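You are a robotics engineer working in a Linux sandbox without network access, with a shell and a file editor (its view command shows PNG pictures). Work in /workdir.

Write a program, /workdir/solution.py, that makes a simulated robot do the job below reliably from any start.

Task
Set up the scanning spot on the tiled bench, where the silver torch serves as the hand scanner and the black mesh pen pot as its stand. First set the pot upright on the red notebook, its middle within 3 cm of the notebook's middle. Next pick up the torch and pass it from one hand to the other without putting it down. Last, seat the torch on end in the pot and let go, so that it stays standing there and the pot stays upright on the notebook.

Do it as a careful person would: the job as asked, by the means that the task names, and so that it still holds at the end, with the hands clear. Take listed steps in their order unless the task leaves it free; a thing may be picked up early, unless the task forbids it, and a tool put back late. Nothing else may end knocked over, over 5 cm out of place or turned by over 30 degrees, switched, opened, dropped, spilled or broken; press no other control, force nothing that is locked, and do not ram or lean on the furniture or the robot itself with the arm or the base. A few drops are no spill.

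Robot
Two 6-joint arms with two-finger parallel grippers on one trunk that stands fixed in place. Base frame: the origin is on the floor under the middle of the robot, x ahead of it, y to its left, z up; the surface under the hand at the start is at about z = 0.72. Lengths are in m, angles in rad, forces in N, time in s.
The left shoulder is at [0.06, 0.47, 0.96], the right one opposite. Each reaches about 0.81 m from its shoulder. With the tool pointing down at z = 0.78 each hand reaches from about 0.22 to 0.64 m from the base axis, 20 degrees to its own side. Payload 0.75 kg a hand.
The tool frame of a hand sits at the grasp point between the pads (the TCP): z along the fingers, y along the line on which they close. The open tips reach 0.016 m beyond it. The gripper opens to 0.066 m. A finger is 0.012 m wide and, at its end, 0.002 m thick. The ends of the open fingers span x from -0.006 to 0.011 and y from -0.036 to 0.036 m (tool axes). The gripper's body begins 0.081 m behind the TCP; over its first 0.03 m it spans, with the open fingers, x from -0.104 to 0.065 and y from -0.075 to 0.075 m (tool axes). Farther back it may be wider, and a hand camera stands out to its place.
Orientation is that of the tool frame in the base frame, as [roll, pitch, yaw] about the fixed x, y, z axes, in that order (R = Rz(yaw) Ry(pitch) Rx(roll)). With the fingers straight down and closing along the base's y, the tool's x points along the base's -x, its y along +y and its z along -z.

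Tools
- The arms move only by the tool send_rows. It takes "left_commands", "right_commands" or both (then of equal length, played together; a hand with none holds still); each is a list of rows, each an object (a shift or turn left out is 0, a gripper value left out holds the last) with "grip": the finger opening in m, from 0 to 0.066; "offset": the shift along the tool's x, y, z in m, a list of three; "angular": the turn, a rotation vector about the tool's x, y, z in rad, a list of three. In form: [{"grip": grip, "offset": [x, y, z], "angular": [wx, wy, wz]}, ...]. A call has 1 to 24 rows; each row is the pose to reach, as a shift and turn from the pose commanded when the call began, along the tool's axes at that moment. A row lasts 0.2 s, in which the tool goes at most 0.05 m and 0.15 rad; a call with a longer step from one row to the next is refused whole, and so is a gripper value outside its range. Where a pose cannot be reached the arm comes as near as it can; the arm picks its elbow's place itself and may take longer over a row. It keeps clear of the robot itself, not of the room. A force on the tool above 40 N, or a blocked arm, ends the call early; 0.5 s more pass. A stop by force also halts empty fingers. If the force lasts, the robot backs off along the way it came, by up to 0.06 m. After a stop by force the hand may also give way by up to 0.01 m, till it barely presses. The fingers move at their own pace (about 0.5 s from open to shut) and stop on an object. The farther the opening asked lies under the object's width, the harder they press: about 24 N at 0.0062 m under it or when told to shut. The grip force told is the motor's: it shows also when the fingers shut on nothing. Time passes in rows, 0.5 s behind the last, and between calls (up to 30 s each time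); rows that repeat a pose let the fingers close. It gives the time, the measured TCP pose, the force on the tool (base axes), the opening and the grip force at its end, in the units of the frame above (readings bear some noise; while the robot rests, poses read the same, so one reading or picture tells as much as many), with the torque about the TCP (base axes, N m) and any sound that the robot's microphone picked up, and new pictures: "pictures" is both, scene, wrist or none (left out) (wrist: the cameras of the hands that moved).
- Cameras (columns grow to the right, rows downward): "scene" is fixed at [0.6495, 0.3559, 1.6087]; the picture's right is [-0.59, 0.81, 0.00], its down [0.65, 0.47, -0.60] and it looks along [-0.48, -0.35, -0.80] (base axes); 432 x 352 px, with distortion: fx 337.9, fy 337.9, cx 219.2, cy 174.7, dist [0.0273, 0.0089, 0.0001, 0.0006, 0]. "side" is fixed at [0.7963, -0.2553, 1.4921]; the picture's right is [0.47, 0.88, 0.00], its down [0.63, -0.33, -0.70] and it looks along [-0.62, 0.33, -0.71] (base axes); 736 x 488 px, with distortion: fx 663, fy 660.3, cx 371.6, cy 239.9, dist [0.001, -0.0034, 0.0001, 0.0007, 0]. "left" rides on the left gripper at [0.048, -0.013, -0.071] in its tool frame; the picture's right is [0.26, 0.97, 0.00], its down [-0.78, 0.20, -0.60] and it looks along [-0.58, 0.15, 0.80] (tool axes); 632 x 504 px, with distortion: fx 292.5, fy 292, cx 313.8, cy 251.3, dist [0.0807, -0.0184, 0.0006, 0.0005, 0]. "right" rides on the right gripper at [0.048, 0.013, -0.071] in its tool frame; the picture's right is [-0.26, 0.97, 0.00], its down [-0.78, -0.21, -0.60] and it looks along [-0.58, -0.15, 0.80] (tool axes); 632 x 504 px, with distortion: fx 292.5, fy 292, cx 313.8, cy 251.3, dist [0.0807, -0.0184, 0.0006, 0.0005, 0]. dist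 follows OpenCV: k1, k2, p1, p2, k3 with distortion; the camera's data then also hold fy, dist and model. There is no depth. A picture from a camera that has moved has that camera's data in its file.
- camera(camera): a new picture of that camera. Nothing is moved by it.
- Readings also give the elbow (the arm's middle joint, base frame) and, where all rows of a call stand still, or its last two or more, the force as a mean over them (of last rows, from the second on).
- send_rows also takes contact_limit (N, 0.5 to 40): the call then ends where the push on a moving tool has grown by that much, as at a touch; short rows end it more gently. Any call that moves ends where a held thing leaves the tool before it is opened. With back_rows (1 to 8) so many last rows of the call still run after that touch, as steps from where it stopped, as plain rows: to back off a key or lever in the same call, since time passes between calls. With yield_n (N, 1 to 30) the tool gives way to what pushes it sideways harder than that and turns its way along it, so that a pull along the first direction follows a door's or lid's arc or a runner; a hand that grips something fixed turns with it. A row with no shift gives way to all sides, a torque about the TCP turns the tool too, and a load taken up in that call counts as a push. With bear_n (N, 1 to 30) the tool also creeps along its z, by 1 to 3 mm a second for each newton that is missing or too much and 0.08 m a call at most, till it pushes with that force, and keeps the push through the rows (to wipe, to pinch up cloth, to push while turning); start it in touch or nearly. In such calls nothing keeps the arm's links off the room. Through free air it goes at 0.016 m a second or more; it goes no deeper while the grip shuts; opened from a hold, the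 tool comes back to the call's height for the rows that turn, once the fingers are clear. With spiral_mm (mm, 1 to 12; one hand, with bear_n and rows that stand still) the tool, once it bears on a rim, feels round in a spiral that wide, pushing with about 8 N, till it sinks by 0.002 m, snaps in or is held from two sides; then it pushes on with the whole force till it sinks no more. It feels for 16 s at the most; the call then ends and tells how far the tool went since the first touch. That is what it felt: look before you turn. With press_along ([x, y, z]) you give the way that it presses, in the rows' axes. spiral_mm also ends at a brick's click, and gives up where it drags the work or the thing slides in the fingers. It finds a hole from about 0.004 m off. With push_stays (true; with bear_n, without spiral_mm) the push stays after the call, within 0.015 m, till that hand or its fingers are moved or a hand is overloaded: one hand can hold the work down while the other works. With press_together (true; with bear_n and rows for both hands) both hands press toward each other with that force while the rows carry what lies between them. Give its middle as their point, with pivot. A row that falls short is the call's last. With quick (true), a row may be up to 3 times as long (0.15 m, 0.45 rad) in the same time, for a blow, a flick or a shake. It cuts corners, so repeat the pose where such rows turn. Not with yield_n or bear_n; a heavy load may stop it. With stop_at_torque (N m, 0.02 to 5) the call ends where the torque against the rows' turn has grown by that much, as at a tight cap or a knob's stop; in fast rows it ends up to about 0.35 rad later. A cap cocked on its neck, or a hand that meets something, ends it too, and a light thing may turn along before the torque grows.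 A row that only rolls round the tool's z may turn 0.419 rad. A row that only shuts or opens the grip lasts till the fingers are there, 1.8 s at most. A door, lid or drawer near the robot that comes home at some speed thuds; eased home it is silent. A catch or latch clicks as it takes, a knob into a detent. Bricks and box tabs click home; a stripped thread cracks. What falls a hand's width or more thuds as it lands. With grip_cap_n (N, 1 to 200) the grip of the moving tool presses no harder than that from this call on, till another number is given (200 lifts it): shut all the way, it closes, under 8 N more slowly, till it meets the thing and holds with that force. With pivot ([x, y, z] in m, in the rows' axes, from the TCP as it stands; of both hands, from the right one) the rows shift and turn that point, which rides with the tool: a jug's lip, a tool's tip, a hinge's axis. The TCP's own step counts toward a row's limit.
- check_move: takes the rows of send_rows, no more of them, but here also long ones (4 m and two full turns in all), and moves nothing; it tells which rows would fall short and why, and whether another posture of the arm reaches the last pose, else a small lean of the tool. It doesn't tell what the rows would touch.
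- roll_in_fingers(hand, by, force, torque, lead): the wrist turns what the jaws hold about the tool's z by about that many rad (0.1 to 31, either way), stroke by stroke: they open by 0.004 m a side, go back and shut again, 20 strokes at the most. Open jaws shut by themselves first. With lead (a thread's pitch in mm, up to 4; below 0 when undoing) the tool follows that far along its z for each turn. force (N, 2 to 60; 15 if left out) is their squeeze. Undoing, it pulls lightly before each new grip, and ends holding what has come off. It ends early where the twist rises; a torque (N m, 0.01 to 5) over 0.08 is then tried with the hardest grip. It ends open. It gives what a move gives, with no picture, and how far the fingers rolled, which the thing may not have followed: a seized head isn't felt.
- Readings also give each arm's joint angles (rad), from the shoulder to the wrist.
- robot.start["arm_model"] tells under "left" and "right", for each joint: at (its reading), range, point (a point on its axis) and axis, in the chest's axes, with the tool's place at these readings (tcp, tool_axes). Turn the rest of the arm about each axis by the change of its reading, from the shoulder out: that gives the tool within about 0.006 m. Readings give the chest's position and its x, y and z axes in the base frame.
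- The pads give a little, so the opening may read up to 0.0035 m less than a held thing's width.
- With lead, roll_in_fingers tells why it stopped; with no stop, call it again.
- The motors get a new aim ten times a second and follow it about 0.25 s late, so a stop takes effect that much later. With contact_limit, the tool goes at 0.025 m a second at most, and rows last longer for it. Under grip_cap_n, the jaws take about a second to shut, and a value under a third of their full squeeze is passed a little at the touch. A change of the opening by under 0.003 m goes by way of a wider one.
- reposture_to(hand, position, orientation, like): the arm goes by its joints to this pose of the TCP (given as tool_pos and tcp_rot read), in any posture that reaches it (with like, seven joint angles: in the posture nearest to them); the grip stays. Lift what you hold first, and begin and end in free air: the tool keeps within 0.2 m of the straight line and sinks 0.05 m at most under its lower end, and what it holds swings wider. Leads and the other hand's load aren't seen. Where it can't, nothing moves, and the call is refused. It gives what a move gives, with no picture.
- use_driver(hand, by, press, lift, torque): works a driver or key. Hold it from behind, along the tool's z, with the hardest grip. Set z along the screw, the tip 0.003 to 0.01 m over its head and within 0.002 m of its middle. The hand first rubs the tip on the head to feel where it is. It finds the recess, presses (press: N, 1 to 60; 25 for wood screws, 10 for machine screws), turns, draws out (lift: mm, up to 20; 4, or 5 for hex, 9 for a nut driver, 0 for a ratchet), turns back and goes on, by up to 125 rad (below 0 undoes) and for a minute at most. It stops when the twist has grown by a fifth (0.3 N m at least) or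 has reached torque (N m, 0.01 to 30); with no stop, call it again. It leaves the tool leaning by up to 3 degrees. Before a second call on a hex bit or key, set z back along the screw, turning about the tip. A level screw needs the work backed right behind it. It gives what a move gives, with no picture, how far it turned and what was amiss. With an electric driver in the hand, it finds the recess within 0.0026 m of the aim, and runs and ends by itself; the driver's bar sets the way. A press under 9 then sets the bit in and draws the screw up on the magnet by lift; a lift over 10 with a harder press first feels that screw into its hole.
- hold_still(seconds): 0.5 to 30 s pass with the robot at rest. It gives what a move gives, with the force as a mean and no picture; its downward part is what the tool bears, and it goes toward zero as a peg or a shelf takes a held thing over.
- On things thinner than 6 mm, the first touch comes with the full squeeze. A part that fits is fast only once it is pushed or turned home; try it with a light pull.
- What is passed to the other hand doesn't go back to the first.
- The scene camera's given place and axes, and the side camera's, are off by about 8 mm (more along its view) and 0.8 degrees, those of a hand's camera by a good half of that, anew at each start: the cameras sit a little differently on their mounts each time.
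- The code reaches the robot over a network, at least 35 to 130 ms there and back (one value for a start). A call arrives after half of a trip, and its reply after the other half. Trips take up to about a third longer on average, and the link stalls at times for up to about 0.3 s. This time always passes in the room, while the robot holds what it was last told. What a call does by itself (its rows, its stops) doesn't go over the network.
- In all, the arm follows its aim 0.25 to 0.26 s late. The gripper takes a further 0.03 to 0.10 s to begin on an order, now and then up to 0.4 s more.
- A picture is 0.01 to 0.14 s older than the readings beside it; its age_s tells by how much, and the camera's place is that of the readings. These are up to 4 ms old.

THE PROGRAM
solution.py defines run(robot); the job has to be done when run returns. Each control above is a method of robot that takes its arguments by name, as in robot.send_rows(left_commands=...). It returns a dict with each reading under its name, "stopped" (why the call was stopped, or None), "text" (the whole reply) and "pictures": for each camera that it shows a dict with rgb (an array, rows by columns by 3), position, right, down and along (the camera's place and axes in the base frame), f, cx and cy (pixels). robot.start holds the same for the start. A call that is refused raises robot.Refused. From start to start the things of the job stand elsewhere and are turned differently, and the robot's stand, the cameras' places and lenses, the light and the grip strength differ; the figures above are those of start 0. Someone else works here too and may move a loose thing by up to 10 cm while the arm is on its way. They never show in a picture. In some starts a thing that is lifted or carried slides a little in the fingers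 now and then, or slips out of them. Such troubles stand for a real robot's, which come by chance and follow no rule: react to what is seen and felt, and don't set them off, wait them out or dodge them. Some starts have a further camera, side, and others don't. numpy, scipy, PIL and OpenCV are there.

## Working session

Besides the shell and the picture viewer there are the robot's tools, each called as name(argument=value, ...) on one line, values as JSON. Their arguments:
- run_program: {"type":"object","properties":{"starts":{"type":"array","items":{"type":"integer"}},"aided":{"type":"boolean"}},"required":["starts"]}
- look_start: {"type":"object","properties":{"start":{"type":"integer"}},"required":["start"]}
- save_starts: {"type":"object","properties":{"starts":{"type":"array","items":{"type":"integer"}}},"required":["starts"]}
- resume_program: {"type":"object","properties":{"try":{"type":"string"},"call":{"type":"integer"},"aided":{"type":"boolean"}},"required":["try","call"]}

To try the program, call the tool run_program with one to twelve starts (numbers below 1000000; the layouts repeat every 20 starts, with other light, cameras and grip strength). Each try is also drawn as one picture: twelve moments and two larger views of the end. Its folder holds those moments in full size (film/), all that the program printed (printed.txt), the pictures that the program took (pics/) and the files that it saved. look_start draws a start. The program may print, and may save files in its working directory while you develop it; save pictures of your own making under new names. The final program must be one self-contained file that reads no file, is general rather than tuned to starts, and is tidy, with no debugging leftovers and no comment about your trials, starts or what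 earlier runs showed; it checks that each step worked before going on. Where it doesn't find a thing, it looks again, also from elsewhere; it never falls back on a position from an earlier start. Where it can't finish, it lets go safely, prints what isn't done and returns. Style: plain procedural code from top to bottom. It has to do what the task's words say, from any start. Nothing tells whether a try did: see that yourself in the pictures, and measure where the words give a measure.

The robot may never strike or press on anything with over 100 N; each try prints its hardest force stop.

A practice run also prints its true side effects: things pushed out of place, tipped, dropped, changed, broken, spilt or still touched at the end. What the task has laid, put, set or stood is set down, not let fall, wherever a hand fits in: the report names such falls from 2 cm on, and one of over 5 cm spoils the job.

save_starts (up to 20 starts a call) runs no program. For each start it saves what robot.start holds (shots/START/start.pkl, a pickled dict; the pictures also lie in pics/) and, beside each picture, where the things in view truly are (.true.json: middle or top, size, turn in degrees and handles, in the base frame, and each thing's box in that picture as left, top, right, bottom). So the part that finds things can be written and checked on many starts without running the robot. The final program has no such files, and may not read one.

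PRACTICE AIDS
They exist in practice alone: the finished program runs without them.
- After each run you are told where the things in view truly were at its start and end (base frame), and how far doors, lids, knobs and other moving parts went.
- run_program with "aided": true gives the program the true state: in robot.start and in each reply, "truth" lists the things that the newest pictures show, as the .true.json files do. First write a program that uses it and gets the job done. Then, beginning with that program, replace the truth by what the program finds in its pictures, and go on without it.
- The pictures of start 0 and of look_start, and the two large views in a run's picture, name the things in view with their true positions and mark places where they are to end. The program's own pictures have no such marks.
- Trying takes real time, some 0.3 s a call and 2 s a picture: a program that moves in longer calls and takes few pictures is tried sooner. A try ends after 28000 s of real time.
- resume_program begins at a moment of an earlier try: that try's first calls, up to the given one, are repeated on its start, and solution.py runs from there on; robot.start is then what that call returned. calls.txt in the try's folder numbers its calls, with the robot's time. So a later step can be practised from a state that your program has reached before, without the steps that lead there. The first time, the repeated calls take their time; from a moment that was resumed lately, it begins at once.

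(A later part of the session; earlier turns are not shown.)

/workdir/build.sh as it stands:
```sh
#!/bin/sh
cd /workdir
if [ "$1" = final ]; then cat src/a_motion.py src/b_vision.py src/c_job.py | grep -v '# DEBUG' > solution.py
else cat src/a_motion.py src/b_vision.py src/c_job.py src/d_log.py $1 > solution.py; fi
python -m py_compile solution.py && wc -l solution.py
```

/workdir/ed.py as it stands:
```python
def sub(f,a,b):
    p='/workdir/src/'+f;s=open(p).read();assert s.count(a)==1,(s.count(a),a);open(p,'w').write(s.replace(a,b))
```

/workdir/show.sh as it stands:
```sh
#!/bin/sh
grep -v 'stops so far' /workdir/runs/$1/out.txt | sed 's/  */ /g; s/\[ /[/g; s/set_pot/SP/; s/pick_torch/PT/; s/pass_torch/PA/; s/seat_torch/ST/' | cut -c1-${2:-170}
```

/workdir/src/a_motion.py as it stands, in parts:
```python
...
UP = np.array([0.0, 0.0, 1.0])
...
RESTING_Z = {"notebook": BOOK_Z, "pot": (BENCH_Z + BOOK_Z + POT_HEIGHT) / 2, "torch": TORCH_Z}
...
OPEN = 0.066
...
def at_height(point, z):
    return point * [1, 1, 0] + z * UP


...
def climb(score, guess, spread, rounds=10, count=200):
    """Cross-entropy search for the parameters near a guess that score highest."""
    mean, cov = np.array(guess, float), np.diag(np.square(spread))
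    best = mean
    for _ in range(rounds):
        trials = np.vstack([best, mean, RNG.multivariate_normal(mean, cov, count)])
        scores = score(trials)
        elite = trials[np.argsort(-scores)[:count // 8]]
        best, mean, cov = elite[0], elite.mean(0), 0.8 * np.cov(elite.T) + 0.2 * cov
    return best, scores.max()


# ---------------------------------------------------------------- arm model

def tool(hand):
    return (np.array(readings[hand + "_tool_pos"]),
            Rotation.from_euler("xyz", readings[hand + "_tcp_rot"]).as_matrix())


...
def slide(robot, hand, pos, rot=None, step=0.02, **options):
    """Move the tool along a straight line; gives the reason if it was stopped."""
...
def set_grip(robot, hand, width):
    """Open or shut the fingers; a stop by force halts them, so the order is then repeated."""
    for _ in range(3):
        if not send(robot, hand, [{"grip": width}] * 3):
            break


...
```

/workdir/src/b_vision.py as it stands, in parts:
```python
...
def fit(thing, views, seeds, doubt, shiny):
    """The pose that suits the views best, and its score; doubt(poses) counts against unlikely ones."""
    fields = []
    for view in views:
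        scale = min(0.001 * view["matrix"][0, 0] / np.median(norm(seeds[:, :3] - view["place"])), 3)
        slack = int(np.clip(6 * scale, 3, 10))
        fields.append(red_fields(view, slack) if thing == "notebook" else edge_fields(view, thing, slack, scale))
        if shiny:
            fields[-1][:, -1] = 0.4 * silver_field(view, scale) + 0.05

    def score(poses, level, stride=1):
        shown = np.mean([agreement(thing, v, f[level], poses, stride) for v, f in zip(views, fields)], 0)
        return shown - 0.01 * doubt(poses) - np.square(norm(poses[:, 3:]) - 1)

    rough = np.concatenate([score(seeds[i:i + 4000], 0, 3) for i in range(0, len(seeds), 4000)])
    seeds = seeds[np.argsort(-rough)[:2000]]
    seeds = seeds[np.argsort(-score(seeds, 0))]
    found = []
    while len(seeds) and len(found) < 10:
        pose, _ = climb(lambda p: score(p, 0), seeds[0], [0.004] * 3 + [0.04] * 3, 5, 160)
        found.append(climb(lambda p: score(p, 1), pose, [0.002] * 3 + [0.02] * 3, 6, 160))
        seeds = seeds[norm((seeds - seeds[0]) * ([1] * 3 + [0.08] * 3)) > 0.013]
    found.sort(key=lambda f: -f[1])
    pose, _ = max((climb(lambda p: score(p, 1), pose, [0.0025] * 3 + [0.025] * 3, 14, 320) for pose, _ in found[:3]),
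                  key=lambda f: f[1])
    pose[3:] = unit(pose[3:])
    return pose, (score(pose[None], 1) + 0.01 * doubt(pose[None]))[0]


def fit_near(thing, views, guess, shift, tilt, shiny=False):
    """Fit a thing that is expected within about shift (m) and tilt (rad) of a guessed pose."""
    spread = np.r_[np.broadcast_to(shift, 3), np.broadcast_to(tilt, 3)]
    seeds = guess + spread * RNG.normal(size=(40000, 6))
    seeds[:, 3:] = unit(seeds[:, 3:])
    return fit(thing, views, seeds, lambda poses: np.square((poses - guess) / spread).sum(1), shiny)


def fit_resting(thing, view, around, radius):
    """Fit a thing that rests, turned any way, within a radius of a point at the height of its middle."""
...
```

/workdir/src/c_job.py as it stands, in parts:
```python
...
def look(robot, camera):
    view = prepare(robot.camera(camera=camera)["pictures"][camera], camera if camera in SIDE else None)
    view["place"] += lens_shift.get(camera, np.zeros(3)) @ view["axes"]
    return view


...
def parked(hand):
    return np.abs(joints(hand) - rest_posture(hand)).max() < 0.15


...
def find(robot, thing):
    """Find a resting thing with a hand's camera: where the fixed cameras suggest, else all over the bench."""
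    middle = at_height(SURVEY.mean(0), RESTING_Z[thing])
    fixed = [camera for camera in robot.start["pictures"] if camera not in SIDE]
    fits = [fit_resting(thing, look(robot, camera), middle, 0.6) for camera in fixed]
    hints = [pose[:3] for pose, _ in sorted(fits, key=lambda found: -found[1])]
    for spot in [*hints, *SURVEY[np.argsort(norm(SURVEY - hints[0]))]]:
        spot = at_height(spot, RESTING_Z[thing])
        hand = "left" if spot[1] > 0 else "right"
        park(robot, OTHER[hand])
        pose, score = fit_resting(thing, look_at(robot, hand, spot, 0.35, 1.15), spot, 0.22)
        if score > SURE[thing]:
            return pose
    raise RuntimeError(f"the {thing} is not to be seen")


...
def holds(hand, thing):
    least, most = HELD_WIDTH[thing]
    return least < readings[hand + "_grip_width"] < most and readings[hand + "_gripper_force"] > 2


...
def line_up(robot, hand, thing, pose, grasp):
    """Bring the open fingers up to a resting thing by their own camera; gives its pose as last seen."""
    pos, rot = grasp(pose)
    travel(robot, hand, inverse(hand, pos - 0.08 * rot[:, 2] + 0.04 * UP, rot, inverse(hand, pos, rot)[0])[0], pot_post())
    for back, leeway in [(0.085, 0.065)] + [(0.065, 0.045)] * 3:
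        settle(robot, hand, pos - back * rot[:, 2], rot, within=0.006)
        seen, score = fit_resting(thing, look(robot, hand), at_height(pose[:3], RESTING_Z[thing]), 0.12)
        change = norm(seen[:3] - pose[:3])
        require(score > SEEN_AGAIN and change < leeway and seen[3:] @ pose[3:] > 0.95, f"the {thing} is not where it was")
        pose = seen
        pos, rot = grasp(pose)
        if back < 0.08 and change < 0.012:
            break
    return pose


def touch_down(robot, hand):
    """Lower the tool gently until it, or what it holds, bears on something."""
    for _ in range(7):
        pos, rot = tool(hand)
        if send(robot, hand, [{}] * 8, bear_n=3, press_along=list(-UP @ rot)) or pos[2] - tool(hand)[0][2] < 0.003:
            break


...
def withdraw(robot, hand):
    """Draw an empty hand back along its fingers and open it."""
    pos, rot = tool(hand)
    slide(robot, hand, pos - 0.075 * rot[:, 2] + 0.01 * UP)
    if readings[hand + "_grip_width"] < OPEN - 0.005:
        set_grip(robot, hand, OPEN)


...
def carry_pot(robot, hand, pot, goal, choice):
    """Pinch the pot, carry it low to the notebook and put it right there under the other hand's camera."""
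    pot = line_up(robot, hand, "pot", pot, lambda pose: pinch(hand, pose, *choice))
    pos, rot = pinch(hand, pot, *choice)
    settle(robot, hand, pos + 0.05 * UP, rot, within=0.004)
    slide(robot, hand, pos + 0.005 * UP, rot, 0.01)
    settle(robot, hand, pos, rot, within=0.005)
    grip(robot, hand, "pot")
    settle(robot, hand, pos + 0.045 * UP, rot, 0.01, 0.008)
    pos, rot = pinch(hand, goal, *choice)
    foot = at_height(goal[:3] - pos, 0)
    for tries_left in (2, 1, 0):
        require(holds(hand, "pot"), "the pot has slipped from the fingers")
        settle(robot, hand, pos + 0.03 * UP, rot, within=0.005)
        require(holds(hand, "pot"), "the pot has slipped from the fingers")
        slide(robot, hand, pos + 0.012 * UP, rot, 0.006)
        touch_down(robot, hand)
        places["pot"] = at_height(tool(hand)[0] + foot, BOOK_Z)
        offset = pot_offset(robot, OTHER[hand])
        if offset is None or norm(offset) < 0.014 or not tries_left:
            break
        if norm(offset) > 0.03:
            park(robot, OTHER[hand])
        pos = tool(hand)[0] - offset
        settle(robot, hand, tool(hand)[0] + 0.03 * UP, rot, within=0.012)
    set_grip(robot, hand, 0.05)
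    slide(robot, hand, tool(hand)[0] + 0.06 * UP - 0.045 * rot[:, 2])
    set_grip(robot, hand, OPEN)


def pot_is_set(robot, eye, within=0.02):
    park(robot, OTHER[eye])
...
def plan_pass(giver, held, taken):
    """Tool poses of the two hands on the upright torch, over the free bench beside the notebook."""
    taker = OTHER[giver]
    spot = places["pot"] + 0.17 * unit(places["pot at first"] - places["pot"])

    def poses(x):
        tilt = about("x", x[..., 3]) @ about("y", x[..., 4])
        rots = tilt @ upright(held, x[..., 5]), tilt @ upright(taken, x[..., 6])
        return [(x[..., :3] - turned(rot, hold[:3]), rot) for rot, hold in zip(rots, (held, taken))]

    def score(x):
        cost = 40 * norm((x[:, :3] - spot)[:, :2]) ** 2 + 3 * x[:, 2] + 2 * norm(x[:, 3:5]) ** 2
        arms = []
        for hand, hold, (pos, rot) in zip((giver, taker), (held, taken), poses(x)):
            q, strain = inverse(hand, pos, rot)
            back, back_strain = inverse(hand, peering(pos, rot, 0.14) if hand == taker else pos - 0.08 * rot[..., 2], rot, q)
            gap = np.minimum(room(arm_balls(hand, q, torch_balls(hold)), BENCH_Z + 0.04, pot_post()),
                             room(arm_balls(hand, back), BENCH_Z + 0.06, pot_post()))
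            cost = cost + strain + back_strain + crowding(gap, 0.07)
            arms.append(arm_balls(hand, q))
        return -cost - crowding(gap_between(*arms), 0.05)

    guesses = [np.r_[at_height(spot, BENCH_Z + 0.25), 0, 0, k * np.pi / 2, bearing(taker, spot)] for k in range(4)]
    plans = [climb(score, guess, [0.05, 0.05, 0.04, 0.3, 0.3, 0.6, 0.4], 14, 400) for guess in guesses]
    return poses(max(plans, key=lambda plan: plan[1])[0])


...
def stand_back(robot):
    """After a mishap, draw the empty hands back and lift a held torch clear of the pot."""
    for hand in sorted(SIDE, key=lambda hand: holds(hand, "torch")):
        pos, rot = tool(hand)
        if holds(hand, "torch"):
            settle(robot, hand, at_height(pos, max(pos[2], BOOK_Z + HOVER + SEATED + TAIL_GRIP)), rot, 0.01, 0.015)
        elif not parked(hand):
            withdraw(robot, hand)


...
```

```bash
cd /workdir && ./show.sh 018_start78 175 | sed -n 1,150p
```

```text
 PLAN fit_lens [0.003 -0. -0.003]
 PLAN fit_lens [-0. -0.003 0.002]
 FIT #0 scene SP>find notebook 0.73 [400 -21 750] [0.8 -0.59 0.06] err [-17 -5 24]
 FIT #1 side SP>find notebook 0.83 [430 -13 753] [0.8 -0.6 -0.05] err [13 3 27]
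 5.3 SP>find>park>travel repo l [406 342 1094] g66.2 F[13 -6 7] p[234 -310 769]t0 t[545 74 742]t0 
 6.9 SP>find>look_at>travel repo r [385 -91 984] g65.9 F[-13 -15 -3] p[234 -310 769]t0 t[545 74 742]t0 
 FIT #2 right SP>find>look_at notebook 0.90 [389 -14 734] [-0.83 0.56 0.06] err [-28 2 8]
 FIT #3 scene SP>find pot 0.46 [223 -309 781] [-0.05 0. 1. ] err [-11 1 12]
 FIT #4 side SP>find pot 0.43 [215 -320 768] [-0.03 -0. 1. ] err [-19 -10 -1]
 13.5 SP>find>look_at>travel repo r [174 -374 1032] g65.9 F[8 6 6] p[234 -310 769]t0 t[545 74 742]t0 
 FIT #5 right SP>find>look_at pot 0.62 [199 -296 773] [0.06 -0.06 1. ] err [-35 14 4]
 PLAN plan_pinch [165.181, 'left', [1.0, 0.785, 0.175]]
 PLAN plan_pinch [4.7, 'right', [-1.0, 0.0, -0.349]]
 16.2 SP>carry_pot>line_up>travel repo r [222 -327 931] g65.9 F[2 0 8] p[234 -310 769]t0 t[545 74 742]t0 
 17.4 SP>carry_pot>line_up>settle rows r [222 -325 895] g65.9 F[1 2 8] p[234 -310 769]t0 t[545 74 742]t0 
 FIT #6 right SP>carry_pot>line_up pot 0.44 [217 -306 772] [0.06 -0.05 1. ] err [-17 4 3]
 19.5 SP>carry_pot>line_up>settle rows r [239 -342 870] g65.9 F[0 2 7] p[234 -310 769]t0 t[545 74 742]t0 
 FIT #7 right SP>carry_pot>line_up pot 0.38 [222 -307 771] [0.05 -0.06 1. ] err [-12 3 2]
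 21.4 SP>carry_pot>settle rows r [243 -343 854] g65.9 F[0 2 8] p[278 -283 769]t0 t[545 74 742]t0 
 23.2 SP>carry_pot rows r [244 -343 810] g65.9 F[4 1 8] p[278 -283 769]t0 t[545 74 742]t0 
 24.2 SP>carry_pot>settle rows r [244 -343 805] g65.9 F[4 2 9] p[278 -283 769]t0 t[545 74 742]t0 
 25.8 SP>carry_pot>grip rows r [243 -343 805] g0.0 F[2 2 8] p[278 -283 769]t0 t[545 74 742]t0 
 27.4 SP>carry_pot>grip rows r [243 -343 804] g66.1 F[2 2 8] p[278 -283 769]t0 t[545 74 742]t0 
Trying again: the right hand has missed the pot.
 29.2 withdraw rows r [237 -347 880] g66.1 F[0 0 -12] p[278 -283 769]t0 t[545 74 742]t0 
 FIT #8 scene SP>find notebook 0.73 [401 -21 749] [0.8 -0.59 0.05] err [-16 -5 23]
 FIT #9 side SP>find notebook 0.81 [428 -13 751] [0.8 -0.6 -0.05] err [11 3 25]
 33.6 SP>find>look_at>travel repo r [385 -89 984] g66.1 F[-14 -16 -6] p[278 -283 769]t0 t[545 74 742]t0 
 FIT #10 right SP>find>look_at notebook 0.90 [390 -14 733] [-0.83 0.56 0.06] err [-27 2 7]
 FIT #11 scene SP>find pot 0.38 [264 -282 779] [0. -0.01 1. ] err [-14 1 10]
 FIT #12 side SP>find pot 0.56 [285 -278 782] [0.04 0.02 1. ] err [7 5 13]
 38.9 SP>find>look_at>travel repo r [233 -339 1030] g66.1 F[9 8 4] p[278 -283 769]t0 t[545 74 742]t0 
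 FIT #13 right SP>find>look_at pot 0.61 [246 -270 776] [0.06 -0.06 1. ] err [-32 13 7]
 PLAN plan_pinch [91.966, 'left', [1.0, 0.785, 0.349]]
 PLAN plan_pinch [0.03, 'right', [-1.0, 0.0, -0.349]]
 41.3 SP>carry_pot>line_up>travel repo r [266 -304 932] g66.1 F[2 0 7] p[278 -283 769]t0 t[545 74 742]t0 
 42.5 SP>carry_pot>line_up>settle rows r [265 -303 893] g66.1 F[1 1 8] p[278 -283 769]t0 t[545 74 742]t0 
 FIT #14 right SP>carry_pot>line_up pot 0.47 [263 -279 772] [0.05 -0.05 1. ] err [-15 4 3]
 44.6 SP>carry_pot>line_up>settle rows r [283 -314 871] g66.1 F[0 2 7] p[278 -283 769]t0 t[545 74 742]t0 
 FIT #15 right SP>carry_pot>line_up pot 0.39 [267 -280 772] [0.05 -0.06 1. ] err [-11 3 3]
 46.5 SP>carry_pot>settle rows r [286 -316 856] g66.1 F[1 2 8] p[278 -283 769]t0 t[545 74 742]t0 
 48.2 SP>carry_pot rows r [287 -317 812] g66.1 F[2 2 7] p[278 -283 769]t0 t[545 74 742]t0 
 49.2 SP>carry_pot>settle rows r [287 -318 805] g66.1 F[1 0 7] p[278 -283 769]t0 t[545 74 742]t0 
 50.8 SP>carry_pot>grip rows r [287 -318 804] g2.7 F[0 -1 6] p[275 -282 769]t0 t[545 74 742]t0 
 52.6 SP>carry_pot>settle rows r [281 -322 839] g2.4 F[0 -1 -14] p[270 -290 803]t4 t[545 74 742]t0 
 53.8 SP>carry_pot>settle rows r [286 -317 852] g2.4 F[4 1 -9] p[275 -283 816]t3 t[545 74 742]t0 
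 57.8 SP>carry_pot>settle rows r [418 -44 858] g2.6 F[-18 -22 -3] p[402 -9 820]t5 t[545 74 742]t0 
 58.8 SP>carry_pot>settle rows r [414 -44 847] g2.6 F[-4 -5 2] p[397 -9 808]t5 t[545 74 742]t0 
 60.4 SP>carry_pot rows r [415 -40 831] g2.4 F[3 5 4] p[398 -5 792]t5 t[545 74 742]t0 
 62.6 SP>carry_pot>touch_down rows r [416 -40 822] g2.4 F[-1 0 8] p[398 -5 784]t4 t[545 74 742]t0 
 64.8 SP>carry_pot>touch_down rows r [416 -40 822] g2.2 F[2 1 7] p[398 -5 784]t3 t[545 74 742]t0 
 66.6 SP>carry_pot>pot_offset>look_at>travel repo l [316 126 1001] g66.2 F[1 -1 6] p[398 -5 784]t3 t[545 74 742]t0 
 FIT #16 left SP>carry_pot>pot_offset>look_at notebook 0.83 [398 -25 743] [-0.84 0.54 0.02] err [-19 -9 17]
 FIT #16 left SP>carry_pot>pot_offset>look_at pot 0.54 [387 -11 792] [-0.01 0.1 1. ] err [-11 -6 8]
 PLAN pot_offset [-0.011 0.01 -0. ]
 69.0 SP>carry_pot>settle rows r [413 -44 832] g2.2 F[-11 -14 -5] p[395 -11 793]t5 t[545 74 742]t0 
 70.2 SP>carry_pot>settle rows r [414 -43 837] g2.2 F[-2 -2 -11] p[396 -9 798]t5 t[545 74 742]t0 
 71.2 SP>carry_pot>settle rows r [417 -40 854] g2.2 F[12 15 -6] p[400 -5 815]t4 t[545 74 742]t0 
 72.2 SP>carry_pot>settle rows r [427 -48 854] g2.2 F[18 22 -3] p[410 -13 816]t4 t[545 74 742]t0 
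 73.7 SP>carry_pot rows r [429 -46 846] g2.2 F[14 14 0] p[412 -11 808]t4 t[545 74 742]t0 
 75.9 SP>carry_pot>touch_down rows r [432 -45 838] g2.2 F[4 5 5] p[415 -9 800]t5 t[545 74 742]t0 
 78.1 SP>carry_pot>touch_down rows r [433 -45 822] g2.6 F[5 4 9] p[415 -9 784]t4 t[545 74 742]t0 
 80.3 SP>carry_pot>touch_down rows r [433 -45 822] g2.6 F[2 1 8] p[415 -9 784]t4 t[545 74 742]t0 
 81.6 SP>carry_pot>pot_offset>look_at>travel repo l [325 120 996] g66.2 F[-9 10 -5] p[415 -9 784]t4 t[545 74 742]t0 
 FIT #17 left SP>carry_pot>pot_offset>look_at notebook 0.81 [400 -25 744] [-0.84 0.54 0.01] err [-17 -10 18]
 FIT #17 left SP>carry_pot>pot_offset>look_at pot 0.54 [405 -14 791] [-0.04 0.08 1. ] err [-10 -5 7]
 PLAN pot_offset [0.007 0.008 -0. ]
 84.2 SP>carry_pot rows r [433 -45 820] g50.4 F[4 3 5] p[418 -8 782]t0 t[545 74 742]t0 
 86.2 SP>carry_pot rows r [430 -49 894] g50.4 F[-1 -2 -10] p[418 -8 782]t0 t[545 74 742]t0 
 87.6 SP>carry_pot rows r [431 -49 898] g66.0 F[-2 -4 -8] p[418 -8 782]t0 t[545 74 742]t0 
 89.6 SP>park>travel repo r [407 -343 1093] g66.0 F[14 6 9] p[418 -8 782]t0 t[545 74 742]t0 
 90.7 SP>pot_offset>look_at>travel repo l [327 120 997] g66.2 F[-5 6 -2] p[418 -8 782]t0 t[545 74 742]t0 
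 FIT #18 left SP>pot_offset>look_at notebook 0.84 [400 -26 744] [-0.84 0.54 0. ] err [-17 -11 18]
 FIT #18 left SP>pot_offset>look_at pot 0.61 [407 -14 789] [0.04 0.07 1. ] err [-11 -6 7]
 PLAN pot_offset [0.004 0.011 -0. ]
 FIT #19 scene PT>find torch 0.47 [539 79 739] [-0.7 0.71 0.06] err [-6 5 -3]
 FIT #20 side PT>find torch 0.67 [540 78 739] [-0.79 0.62 0.01] err [-5 4 -3]
 99.5 PT>find>look_at>travel repo l [480 141 989] g66.2 F[-18 12 -6] p[418 -8 782]t0 t[545 74 742]t0 
 FIT #21 left PT>find>look_at torch 0.41 [537 55 738] [-0.78 0.62 0.04] err [-8 -19 -4]
 PLAN plan_clasp [1.791, 'left', [0.015, 3.142, 0.436, -0.087]]
 PLAN plan_clasp [113.209, 'right', [-0.011, 3.142, -0.087, 0.436]]
 102.6 PT>line_up>travel repo l [502 92 848] g66.2 F[4 -2 6] p[418 -8 782]t0 t[545 74 742]t0 
 103.7 PT>line_up>settle rows l [501 92 815] g66.2 F[-3 2 4] p[418 -8 782]t0 t[545 74 742]t0 
 FIT #22 left PT>line_up torch 0.60 [549 77 740] [-0.8 0.59 0.06] err [4 3 -2]
 105.8 PT>line_up>settle rows l [513 108 795] g66.2 F[-12 9 4] p[418 -8 782]t0 t[545 74 742]t0 
 106.7 PT>line_up>settle rows l [518 106 799] g66.2 F[-9 7 3] p[418 -8 782]t0 t[545 74 742]t0 
 FIT #23 left PT>line_up torch 0.52 [551 78 741] [-0.8 0.6 0.05] err [6 4 -1]
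 108.8 PT>settle rows l [528 100 779] g66.2 F[-14 10 5] p[418 -8 782]t0 t[545 74 742]t0 
 110.4 PT rows l [542 88 749] g66.2 F[-16 13 4] p[418 -8 782]t0 t[545 74 742]t0 
 112.6 PT>touch_down rows l [543 87 742] g66.2 F[-16 13 10] p[418 -8 782]t0 t[545 74 742]t0 
 114.8 PT>touch_down rows l [543 86 742] g66.2 F[-10 9 9] p[418 -8 782]t0 t[545 74 742]t0 
 115.8 PT rows l [543 86 742] g66.2 F[8 -6 -2] p[418 -8 782]t0 t[545 74 742]t0 
 117.4 PT>grip rows l [542 89 741] g26.6 F[6 -2 1] p[418 -8 782]t0 t[545 76 742]t1 
 119.9 PT rows l [529 98 887] g0.0 F[4 -3 5] p[418 -8 782]t0 t[584 57 742]t36 STOP stopped in row 10 (left hand): the held thing left the tool; the commanded pose is now the m
Trying again: the torch has slipped from the fingers.
 121.7 withdraw rows l [508 118 942] g0.0 F[17 -13 -1] p[418 -8 782]t0 t[584 57 742]t36 
 123.3 withdraw rows l [508 119 942] g66.0 F[16 -14 0] p[418 -8 782]t0 t[584 57 742]t36 
 FIT #24 scene SP>find notebook 0.44 [94 -357 733] [1. 0. -0.] err [-323 -342 7]
 FIT #25 side SP>find notebook 0.75 [429 -12 753] [-0.79 0.6 0.05] err [12 3 27]
 127.0 SP>find>park>travel repo l [408 341 1094] g66.0 F[12 -5 6] p[418 -8 782]t0 t[584 57 742]t36 
 128.8 SP>find>look_at>travel repo r [385 -90 984] g66.0 F[-13 -15 -4] p[418 -8 782]t0 t[584 57 742]t36 
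 FIT #26 right SP>find>look_at notebook 0.82 [389 -14 734] [-0.82 0.57 0.06] err [-28 1 8]
 FIT #27 scene SP>find pot 0.57 [418 0 778] [-0.03 -0.03 1. ] err [0 8 -4]
 FIT #28 side SP>find pot 0.66 [427 -3 797] [0.03 0.01 1. ] err [9 5 15]
 133.4 SP>find>look_at>travel repo r [386 -79 1027] g66.0 F[-14 -18 -8] p[418 -8 782]t0 t[584 57 742]t36 
 FIT #29 right SP>find>look_at pot 0.60 [392 -7 789] [0.07 -0.03 1. ] err [-26 1 7]
 PLAN plan_pinch [0.132, 'left', [1.0, 0.087, 0.524]]
 PLAN plan_pinch [0.066, 'right', [1.0, 0.0, 0.524]]
 136.1 SP>pot_offset>look_at>travel repo r [313 -140 988] g66.0 F[11 14 2] p[418 -8 782]t0 t[584 57 742]t36 
 FIT #30 right SP>pot_offset>look_at notebook 0.84 [392 -17 730] [0.81 -0.58 -0.04] err [-25 -2 4]
 FIT #30 right SP>pot_offset>look_at pot 0.63 [398 -11 782] [0.05 -0.05 1. ] err [-20 -3 0]
 PLAN pot_offset [0.005 0.011 -0. ]
 FIT #31 scene PT>find torch 0.34 [829 496 742] [0.75 0.66 0.09] err [245 439 0]
 FIT #32 side PT>find torch 0.63 [584 59 744] [-0.8 0.6 0.01] err [0 2 2]
 144.2 PT>find>park>travel repo r [406 -343 1087] g66.0 F[1 1 -9] p[418 -8 782]t0 t[584 57 742]t36 
 146.2 PT>find>look_at>travel repo l [506 136 981] g66.0 F[-16 13 -4] p[418 -8 782]t0 t[584 57 742]t36 
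 FIT #33 left PT>find>look_at torch 0.41 [576 38 740] [-0.79 0.6 0.06] err [-8 -19 -2]
 PLAN plan_clasp [4.81, 'left', [0.015, 0.0, -0.698, -0.087]]
 PLAN plan_clasp [131.688, 'right', [0.015, 3.142, 0.175, 0.436]]
 149.0 PT>line_up>travel repo l [543 149 903] g66.0 F[4 -4 5] p[418 -8 782]t0 t[584 57 742]t36 
 150.8 PT>line_up>travel repo l [521 77 836] g66.0 F[2 -3 5] p[418 -8 782]t0 t[584 57 742]t36 
 152.0 PT>line_up>settle rows l [516 74 805] g66.0 F[2 -3 5] p[418 -8 782]t0 t[584 57 742]t36 
 FIT #34 left PT>line_up torch 0.28 [617 45 737] [0.81 -0.58 0.05] err [33 -12 -5]
Trying again: the torch is not where it was.
 154.6 withdraw rows l [474 103 852] g66.0 F[10 -10 -7] p[418 -8 782]t0 t[584 57 742]t36 
 FIT #35 scene SP>find notebook 0.44 [265 -535 733] [-0.93 -0.37 -0. ] err [-152 -520 7]
 FIT #36 side SP>find notebook 0.74 [430 -13 753] [0.81 -0.59 -0.04] err [13 2 27]
 159.3 SP>find>park>travel repo l [405 344 1089] g66.0 F[-1 -1 -9] p[418 -8 782]t0 t[584 57 742]t36 
 161.2 SP>find>look_at>travel repo r [385 -90 984] g66.0 F[-13 -14 -5] p[418 -8 782]t0 t[584 57 742]t36 
 FIT #37 right SP>find>look_at notebook 0.82 [390 -14 734] [0.83 -0.56 -0.06] err [-27 1 8]
 FIT #38 scene SP>find pot 0.57 [418 0 777] [-0.03 -0.03 1. ] err [0 8 -5]
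 FIT #39 side SP>find pot 0.66 [427 -3 797] [0.03 0.01 1. ] err [9 5 15]
 165.7 SP>find>look_at>travel repo r [386 -79 1026] g66.0 F[-15 -18 -9] p[418 -8 782]t0 t[584 57 742]t36 
 FIT #40 right SP>find>look_at pot 0.62 [392 -6 789] [0.07 -0.04 1. ] err [-26 2 7]
 PLAN plan_pinch [0.132, 'left', [1.0, 0.087, 0.524]]
 PLAN plan_pinch [0.067, 'right', [1.0, 0.0, 0.524]]
 168.7 SP>pot_offset>look_at>travel repo r [313 -140 989] g66.0 F[12 13 3] p[418 -8 782]t0 t[584 57 742]t36 
 FIT #41 right SP>pot_offset>look_at notebook 0.85 [392 -17 729] [-0.82 0.58 0.04] err [-25 -2 3]
 FIT #41 right SP>pot_offset>look_at pot 0.64 [398 -10 781] [0.04 -0.04 1. ] err [-20 -2 -1]
 PLAN pot_offset [0.005 0.011 -0. ]
 FIT #42 scene PT>find torch 0.33 [830 498 742] [0.76 0.65 0.04] err [246 441 0]
 FIT #43 side PT>find torch 0.63 [584 59 744] [-0.8 0.6 0.01] err [0 2 2]
 178.1 PT>find>park>travel repo r [405 -342 1087] g66.0 F[1 0 -8] p[418 -8 782]t0 t[584 57 742]t36 
 179.9 PT>find>look_at>travel repo l [507 136 981] g66.0 F[-17 13 -4] p[418 -8 782]t0 t[584 57 742]t36 
 FIT #44 left PT>find>look_at torch 0.41 [575 38 741] [-0.79 0.61 0.06] err [-9 -19 -1]
 PLAN plan_clasp [4.771, 'left', [0.015, 0.0, -0.698, -0.087]]
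 PLAN plan_clasp [131.555, 'right', [0.015, 3.142, 0.175, 0.436]]
 183.1 PT>line_up>travel repo l [544 148 904] g66.0 F[5 -3 6] p[418 -8 782]t0 t[584 57 742]t36 
 184.9 PT>line_up>travel repo l [520 78 837] g66.0 F[3 -2 6] p[418 -8 782]t0 t[584 57 742]t36 
 186.1 PT>line_up>settle rows l [516 76 804] g66.0 F[2 -3 4] p[418 -8 782]t0 t[584 57 742]t36 
```

```bash
cd /workdir && ./show.sh 018_start78 175 | sed -n 151,200p; cat vf.py; python vf.py 018_start78:34,45,46,23
```

```text
 FIT #45 left PT>line_up torch 0.42 [588 66 736] [-0.82 0.57 0.07] err [4 9 -6]
 188.2 PT>line_up>settle rows l [534 95 782] g66.0 F[-10 9 7] p[418 -8 782]t0 t[584 57 742]t36 
 189.2 PT>line_up>settle rows l [539 94 786] g66.0 F[-10 10 5] p[418 -8 782]t0 t[584 57 742]t36 
 FIT #46 left PT>line_up torch 0.40 [589 67 739] [-0.82 0.57 0.06] err [5 10 -3]
 191.3 PT>settle rows l [554 87 771] g66.0 F[-12 12 7] p[418 -8 782]t0 t[584 57 742]t36 
 192.9 PT rows l [576 73 750] g66.0 F[-14 13 7] p[418 -8 782]t0 t[584 57 742]t36 
 195.1 PT>touch_down rows l [578 72 740] g65.9 F[-14 12 9] p[418 -8 782]t0 t[584 57 742]t36 
 197.2 PT>touch_down rows l [579 72 740] g65.9 F[-5 4 10] p[418 -8 782]t0 t[584 57 742]t36 
 198.2 PT rows l [579 72 740] g65.9 F[9 -9 -3] p[418 -8 782]t0 t[584 57 742]t36 
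 199.8 PT>grip rows l [578 73 739] g32.0 F[6 -6 0] p[418 -8 782]t0 t[583 56 742]t35 
 202.6 PT rows l [552 92 896] g30.9 F[6 -4 -10] p[418 -8 782]t0 t[558 79 898]t32 
refused 2.7735718944204155
refused 1.3867859472102078
 205.3 PA>travel repo l [563 54 908] g30.9 F[4 -1 3] p[418 -8 782]t0 t[569 45 908]t68 
 206.6 PA>travel repo l [576 24 937] g30.9 F[2 -3 4] p[418 -8 782]t0 t[577 16 931]t104 
refused 1.3745718944204157
 208.0 PA>travel repo l [584 7 958] g30.9 F[-13 10 2] p[418 -8 782]t0 t[580 -6 946]t123 
 209.3 PA>travel repo l [596 2 1000] g28.9 F[-14 14 0] p[418 -8 782]t0 t[584 -20 987]t111 
refused 2.7861437888408314
 211.1 PA>travel repo l [455 -115 1051] g28.9 F[-4 10 1] p[418 -8 782]t0 t[430 -143 1054]t65 
refused 1.3971437888408311
 212.5 PA>travel repo l [376 -140 1074] g28.9 F[-6 19 2] p[418 -8 782]t0 t[349 -163 1086]t68 
 213.8 PA>travel repo l [294 -149 1096] g28.9 F[1 -3 -3] p[418 -8 782]t0 t[271 -161 1111]t95 
 215.0 PA>settle rows l [294 -146 1103] g28.9 F[2 -8 -9] p[418 -8 782]t0 t[271 -158 1118]t96 
 216.0 PA>settle rows l [292 -143 1121] g28.9 F[1 0 -10] p[418 -8 782]t0 t[269 -155 1135]t98 
 217.9 PA>travel repo r [269 -307 1197] g66.0 F[7 2 10] p[418 -8 782]t0 t[268 -155 1137]t98 
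 219.1 PA>travel repo r [200 -275 1163] g66.0 F[5 3 9] p[418 -8 782]t0 t[268 -155 1138]t99 
 220.1 PA>settle rows r [202 -271 1170] g66.0 F[-3 -8 0] p[418 -8 782]t0 t[268 -155 1138]t99 
 221.1 PA>settle rows r [206 -266 1166] g66.0 F[-7 -2 -10] p[418 -8 782]t0 t[268 -155 1139]t99 
 FIT #47 right PA torch 0.49 [267 -157 1136] [-0.08 -0.11 -0.99] err [-1 -2 -3]
 223.3 PA>settle rows r [220 -221 1190] g66.0 F[-2 -7 -6] p[418 -8 782]t0 t[268 -155 1140]t99 
 FIT #48 right PA torch 0.41 [271 -162 1134] [-0.08 -0.12 -0.99] err [3 -7 -6]
 225.3 PA>settle rows r [250 -190 1198] g66.0 F[-6 -6 -9] p[418 -8 782]t0 t[268 -154 1141]t99 
 FIT #49 right PA torch 0.41 [270 -166 1136] [-0.1 -0.13 -0.99] err [2 -12 -5]
 227.5 PA>settle rows r [276 -157 1185] g66.0 F[-7 -7 -8] p[418 -8 782]t0 t[267 -154 1142]t99 
 228.9 PA>grip rows r [277 -157 1186] g26.4 F[-5 -8 -3] p[418 -8 782]t0 t[267 -154 1143]t101 
 230.3 PA rows l [290 -142 1129] g66.0 F[1 0 -7] p[418 -8 782]t0 t[267 -153 1143]t100 
 231.9 PA>withdraw rows l [241 -107 1101] g66.0 F[3 -20 -6] p[418 -8 782]t0 t[267 -153 1143]t100 
 PLAN seat 0.13 [0.95 0.26 1.94 -0. -0.37 -0. ] held [0.05 0. 0.013 0.966 0. 0.259]
 233.8 ST>travel repo l [270 18 1078] g66.0 F[1 -14 -6] p[418 -8 782]t0 t[267 -153 1143]t100 
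 237.4 ST>travel repo l [398 102 950] g66.0 F[-4 2 -5] p[418 -8 782]t0 t[267 -153 1143]t100 
 239.6 ST>travel repo r [388 -9 1021] g26.1 F[-8 -13 0] p[418 -8 782]t0 t[361 9 974]t95 
 240.5 ST>settle rows r [395 -3 1012] g26.1 F[2 3 4] p[418 -8 782]t0 t[372 16 965]t92 
 241.5 ST>settle rows r [394 -7 1005] g26.1 F[3 1 4] p[418 -8 782]t0 t[370 12 958]t93 
 FIT #50 left ST>look_by_pot pot 0.57 [419 -14 797] [0.03 0.08 1. ] err [1 -6 15]
 244.3 ST>travel repo l [289 207 980] g66.0 F[10 -8 3] p[418 -8 782]t0 t[369 12 957]t93 
 245.8 ST>travel repo l [299 71 951] g66.0 F[-5 12 -1] p[418 -8 782]t0 t[369 12 956]t93 
 FIT #51 left ST>look_by_pot pot 0.52 [404 -3 778] [0.02 0.06 1. ] err [-14 5 -4]
 FIT #51 left ST>look_by_pot torch 0.44 [346 7 960] [0.03 0.02 -1. ] err [-23 -4 4]
 PLAN seat 0.24 [0.83 0.33 1.85 -0.35 -0.34 0.31] held [0.046 0.047 -0.005 0.958 -0.013 0.287]
import sys;from dev import *
S=lib();ims=[];lab=[]
for a in sys.argv[1:]:
    run,idx=a.split(':');L=log(run)
    for i in idx.split(','):
        e=L[int(i)];v=S.prepare(e['pic'],e['cam'] if e['cam'] in S.SIDE else None)
        if e['fits']: v['place'],v['axes']=e['fits'][-1][3:5]
        ims.append(draw(S,v,[(f[0],f[1]) for f in e['fits']],480,False)[40:440]);lab.append(f"{run[-7:]} {i} "+' '.join(f'{f[2]:.2f}' for f in e['fits']))
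mont(ims,min(3,len(ims)),480,'v/a.png',lab)
```

View /workdir/v/a.png

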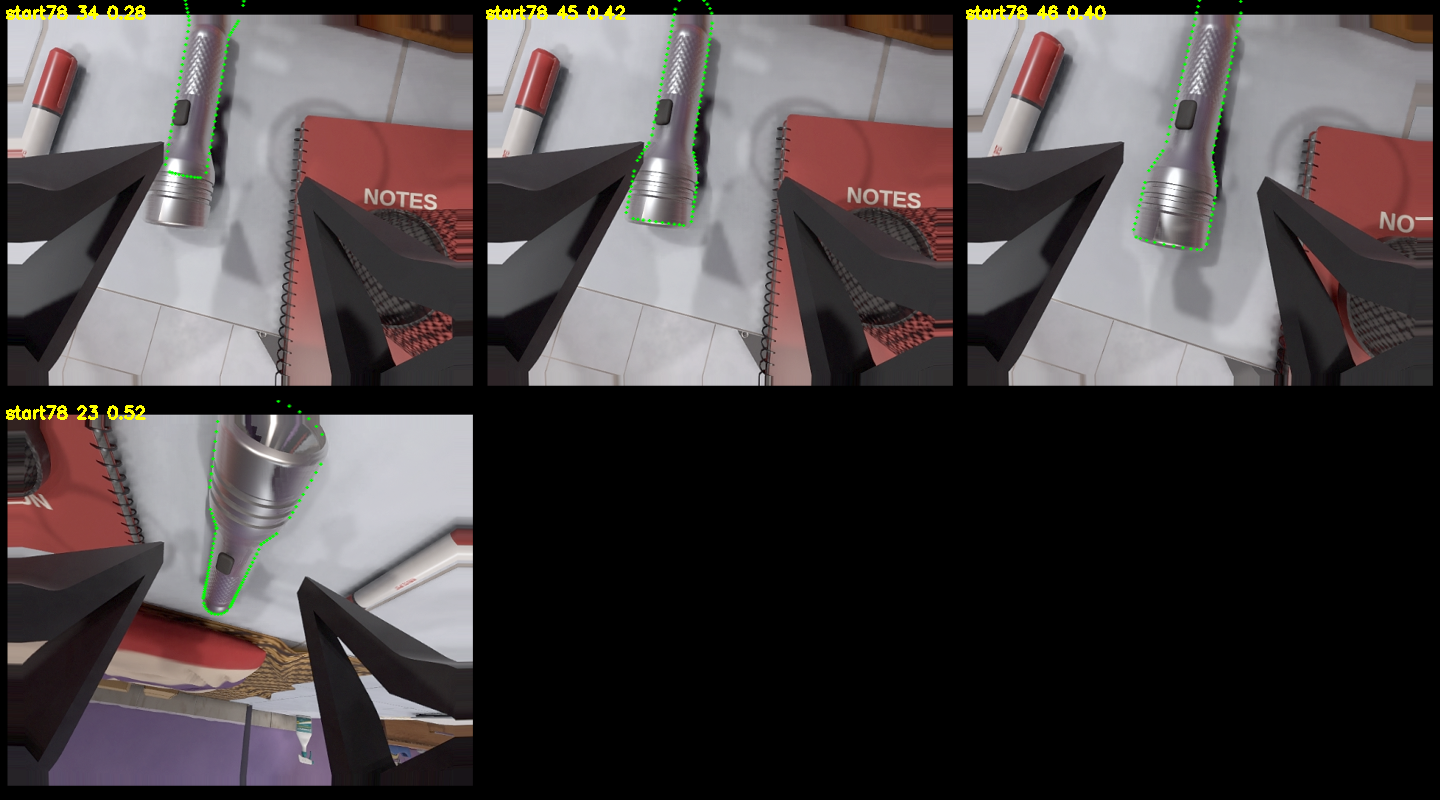

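```bash
cd /workdir && python - <<'E'
from ed import sub
sub('c_job.py','''        seen, score = fit_resting(thing, look(robot, hand), at_height(pose[:3], RESTING_Z[thing]), 0.12)
''','''        view = look(robot, hand)
        seen, score = best_of([fit_resting(thing, view, at_height(pose[:3], RESTING_Z[thing]), 0.12),
                               fit_near(thing, [view], pose, [0.02, 0.02, 0.008], 0.06, shiny=thing == "torch")])
''')
sub('c_job.py','''    hints = [pose[:3] for pose, _ in sorted(fits, key=lambda found: -found[1])]
''','''    hints = [pose[:3] for pose, _ in ranked(fits)]
''')
sub('c_job.py','''best_of([fit_resting(thing, view, at_height(pose[:3], RESTING_Z[thing]), 0.12),
                               fit_near(thing, [view], pose, [0.02, 0.02, 0.008], 0.06, shiny=thing == "torch")])
''','''ranked([fit_resting(thing, view, at_height(pose[:3], RESTING_Z[thing]), 0.12),
                              fit_near(thing, [view], pose, [0.02, 0.02, 0.008], 0.06, shiny=thing == "torch")])[0]
''')
sub('c_job.py','''    return poses(max(plans, key=lambda plan: plan[1])[0])
''','''    return poses(ranked(plans)[0][0])
''')
sub('a_motion.py','''    return best, scores.max()

''','''    return best, scores.max()


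def ranked(results):
    """Pairs of a result and its score, the best first."""
    return sorted(results, key=lambda result: -result[1])

''')
sub('b_vision.py','''    found.sort(key=lambda f: -f[1])
    pose, _ = max((climb(lambda p: score(p, 1), pose, [0.0025] * 3 + [0.025] * 3, 14, 320) for pose, _ in found[:3]),
                  key=lambda f: f[1])
''','''    pose, _ = ranked(climb(lambda p: score(p, 1), pose, [0.0025] * 3 + [0.025] * 3, 14, 320)
                     for pose, _ in ranked(found)[:3])[0]
''')
sub('c_job.py','''    set_grip(robot, hand, 0.05)
    slide(robot, hand, tool(hand)[0] + 0.06 * UP - 0.045 * rot[:, 2])
    set_grip(robot, hand, OPEN)


def pot_is_set''','''    release_pot(robot, hand)


def release_pot(robot, hand):
    """Open the fingers no wider than the pot allows and lift them out of it."""
    set_grip(robot, hand, 0.05)
    pos, rot = tool(hand)
    slide(robot, hand, pos + 0.06 * UP - 0.045 * rot[:, 2])
    set_grip(robot, hand, OPEN)


def pot_is_set''')
sub('c_job.py','''    """After a mishap, draw the empty hands back and lift a held torch clear of the pot."""
''','''    """After a mishap, set a held pot down, draw the empty hands back and lift a held torch clear of the pot."""
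''')
sub('c_job.py','''        elif not parked(hand):
            withdraw(robot, hand)
''','''        elif holds(hand, "pot"):
            touch_down(robot, hand)
            release_pot(robot, hand)
        elif not parked(hand):
            withdraw(robot, hand)
''')
E
cat > x_noside.py <<'E'

_run2=run
def run(robot):
    robot.start['pictures'].pop('side',None)
    _run2(robot)
E
./build.sh x_noside.py
```

```text
1011 solution.py
```

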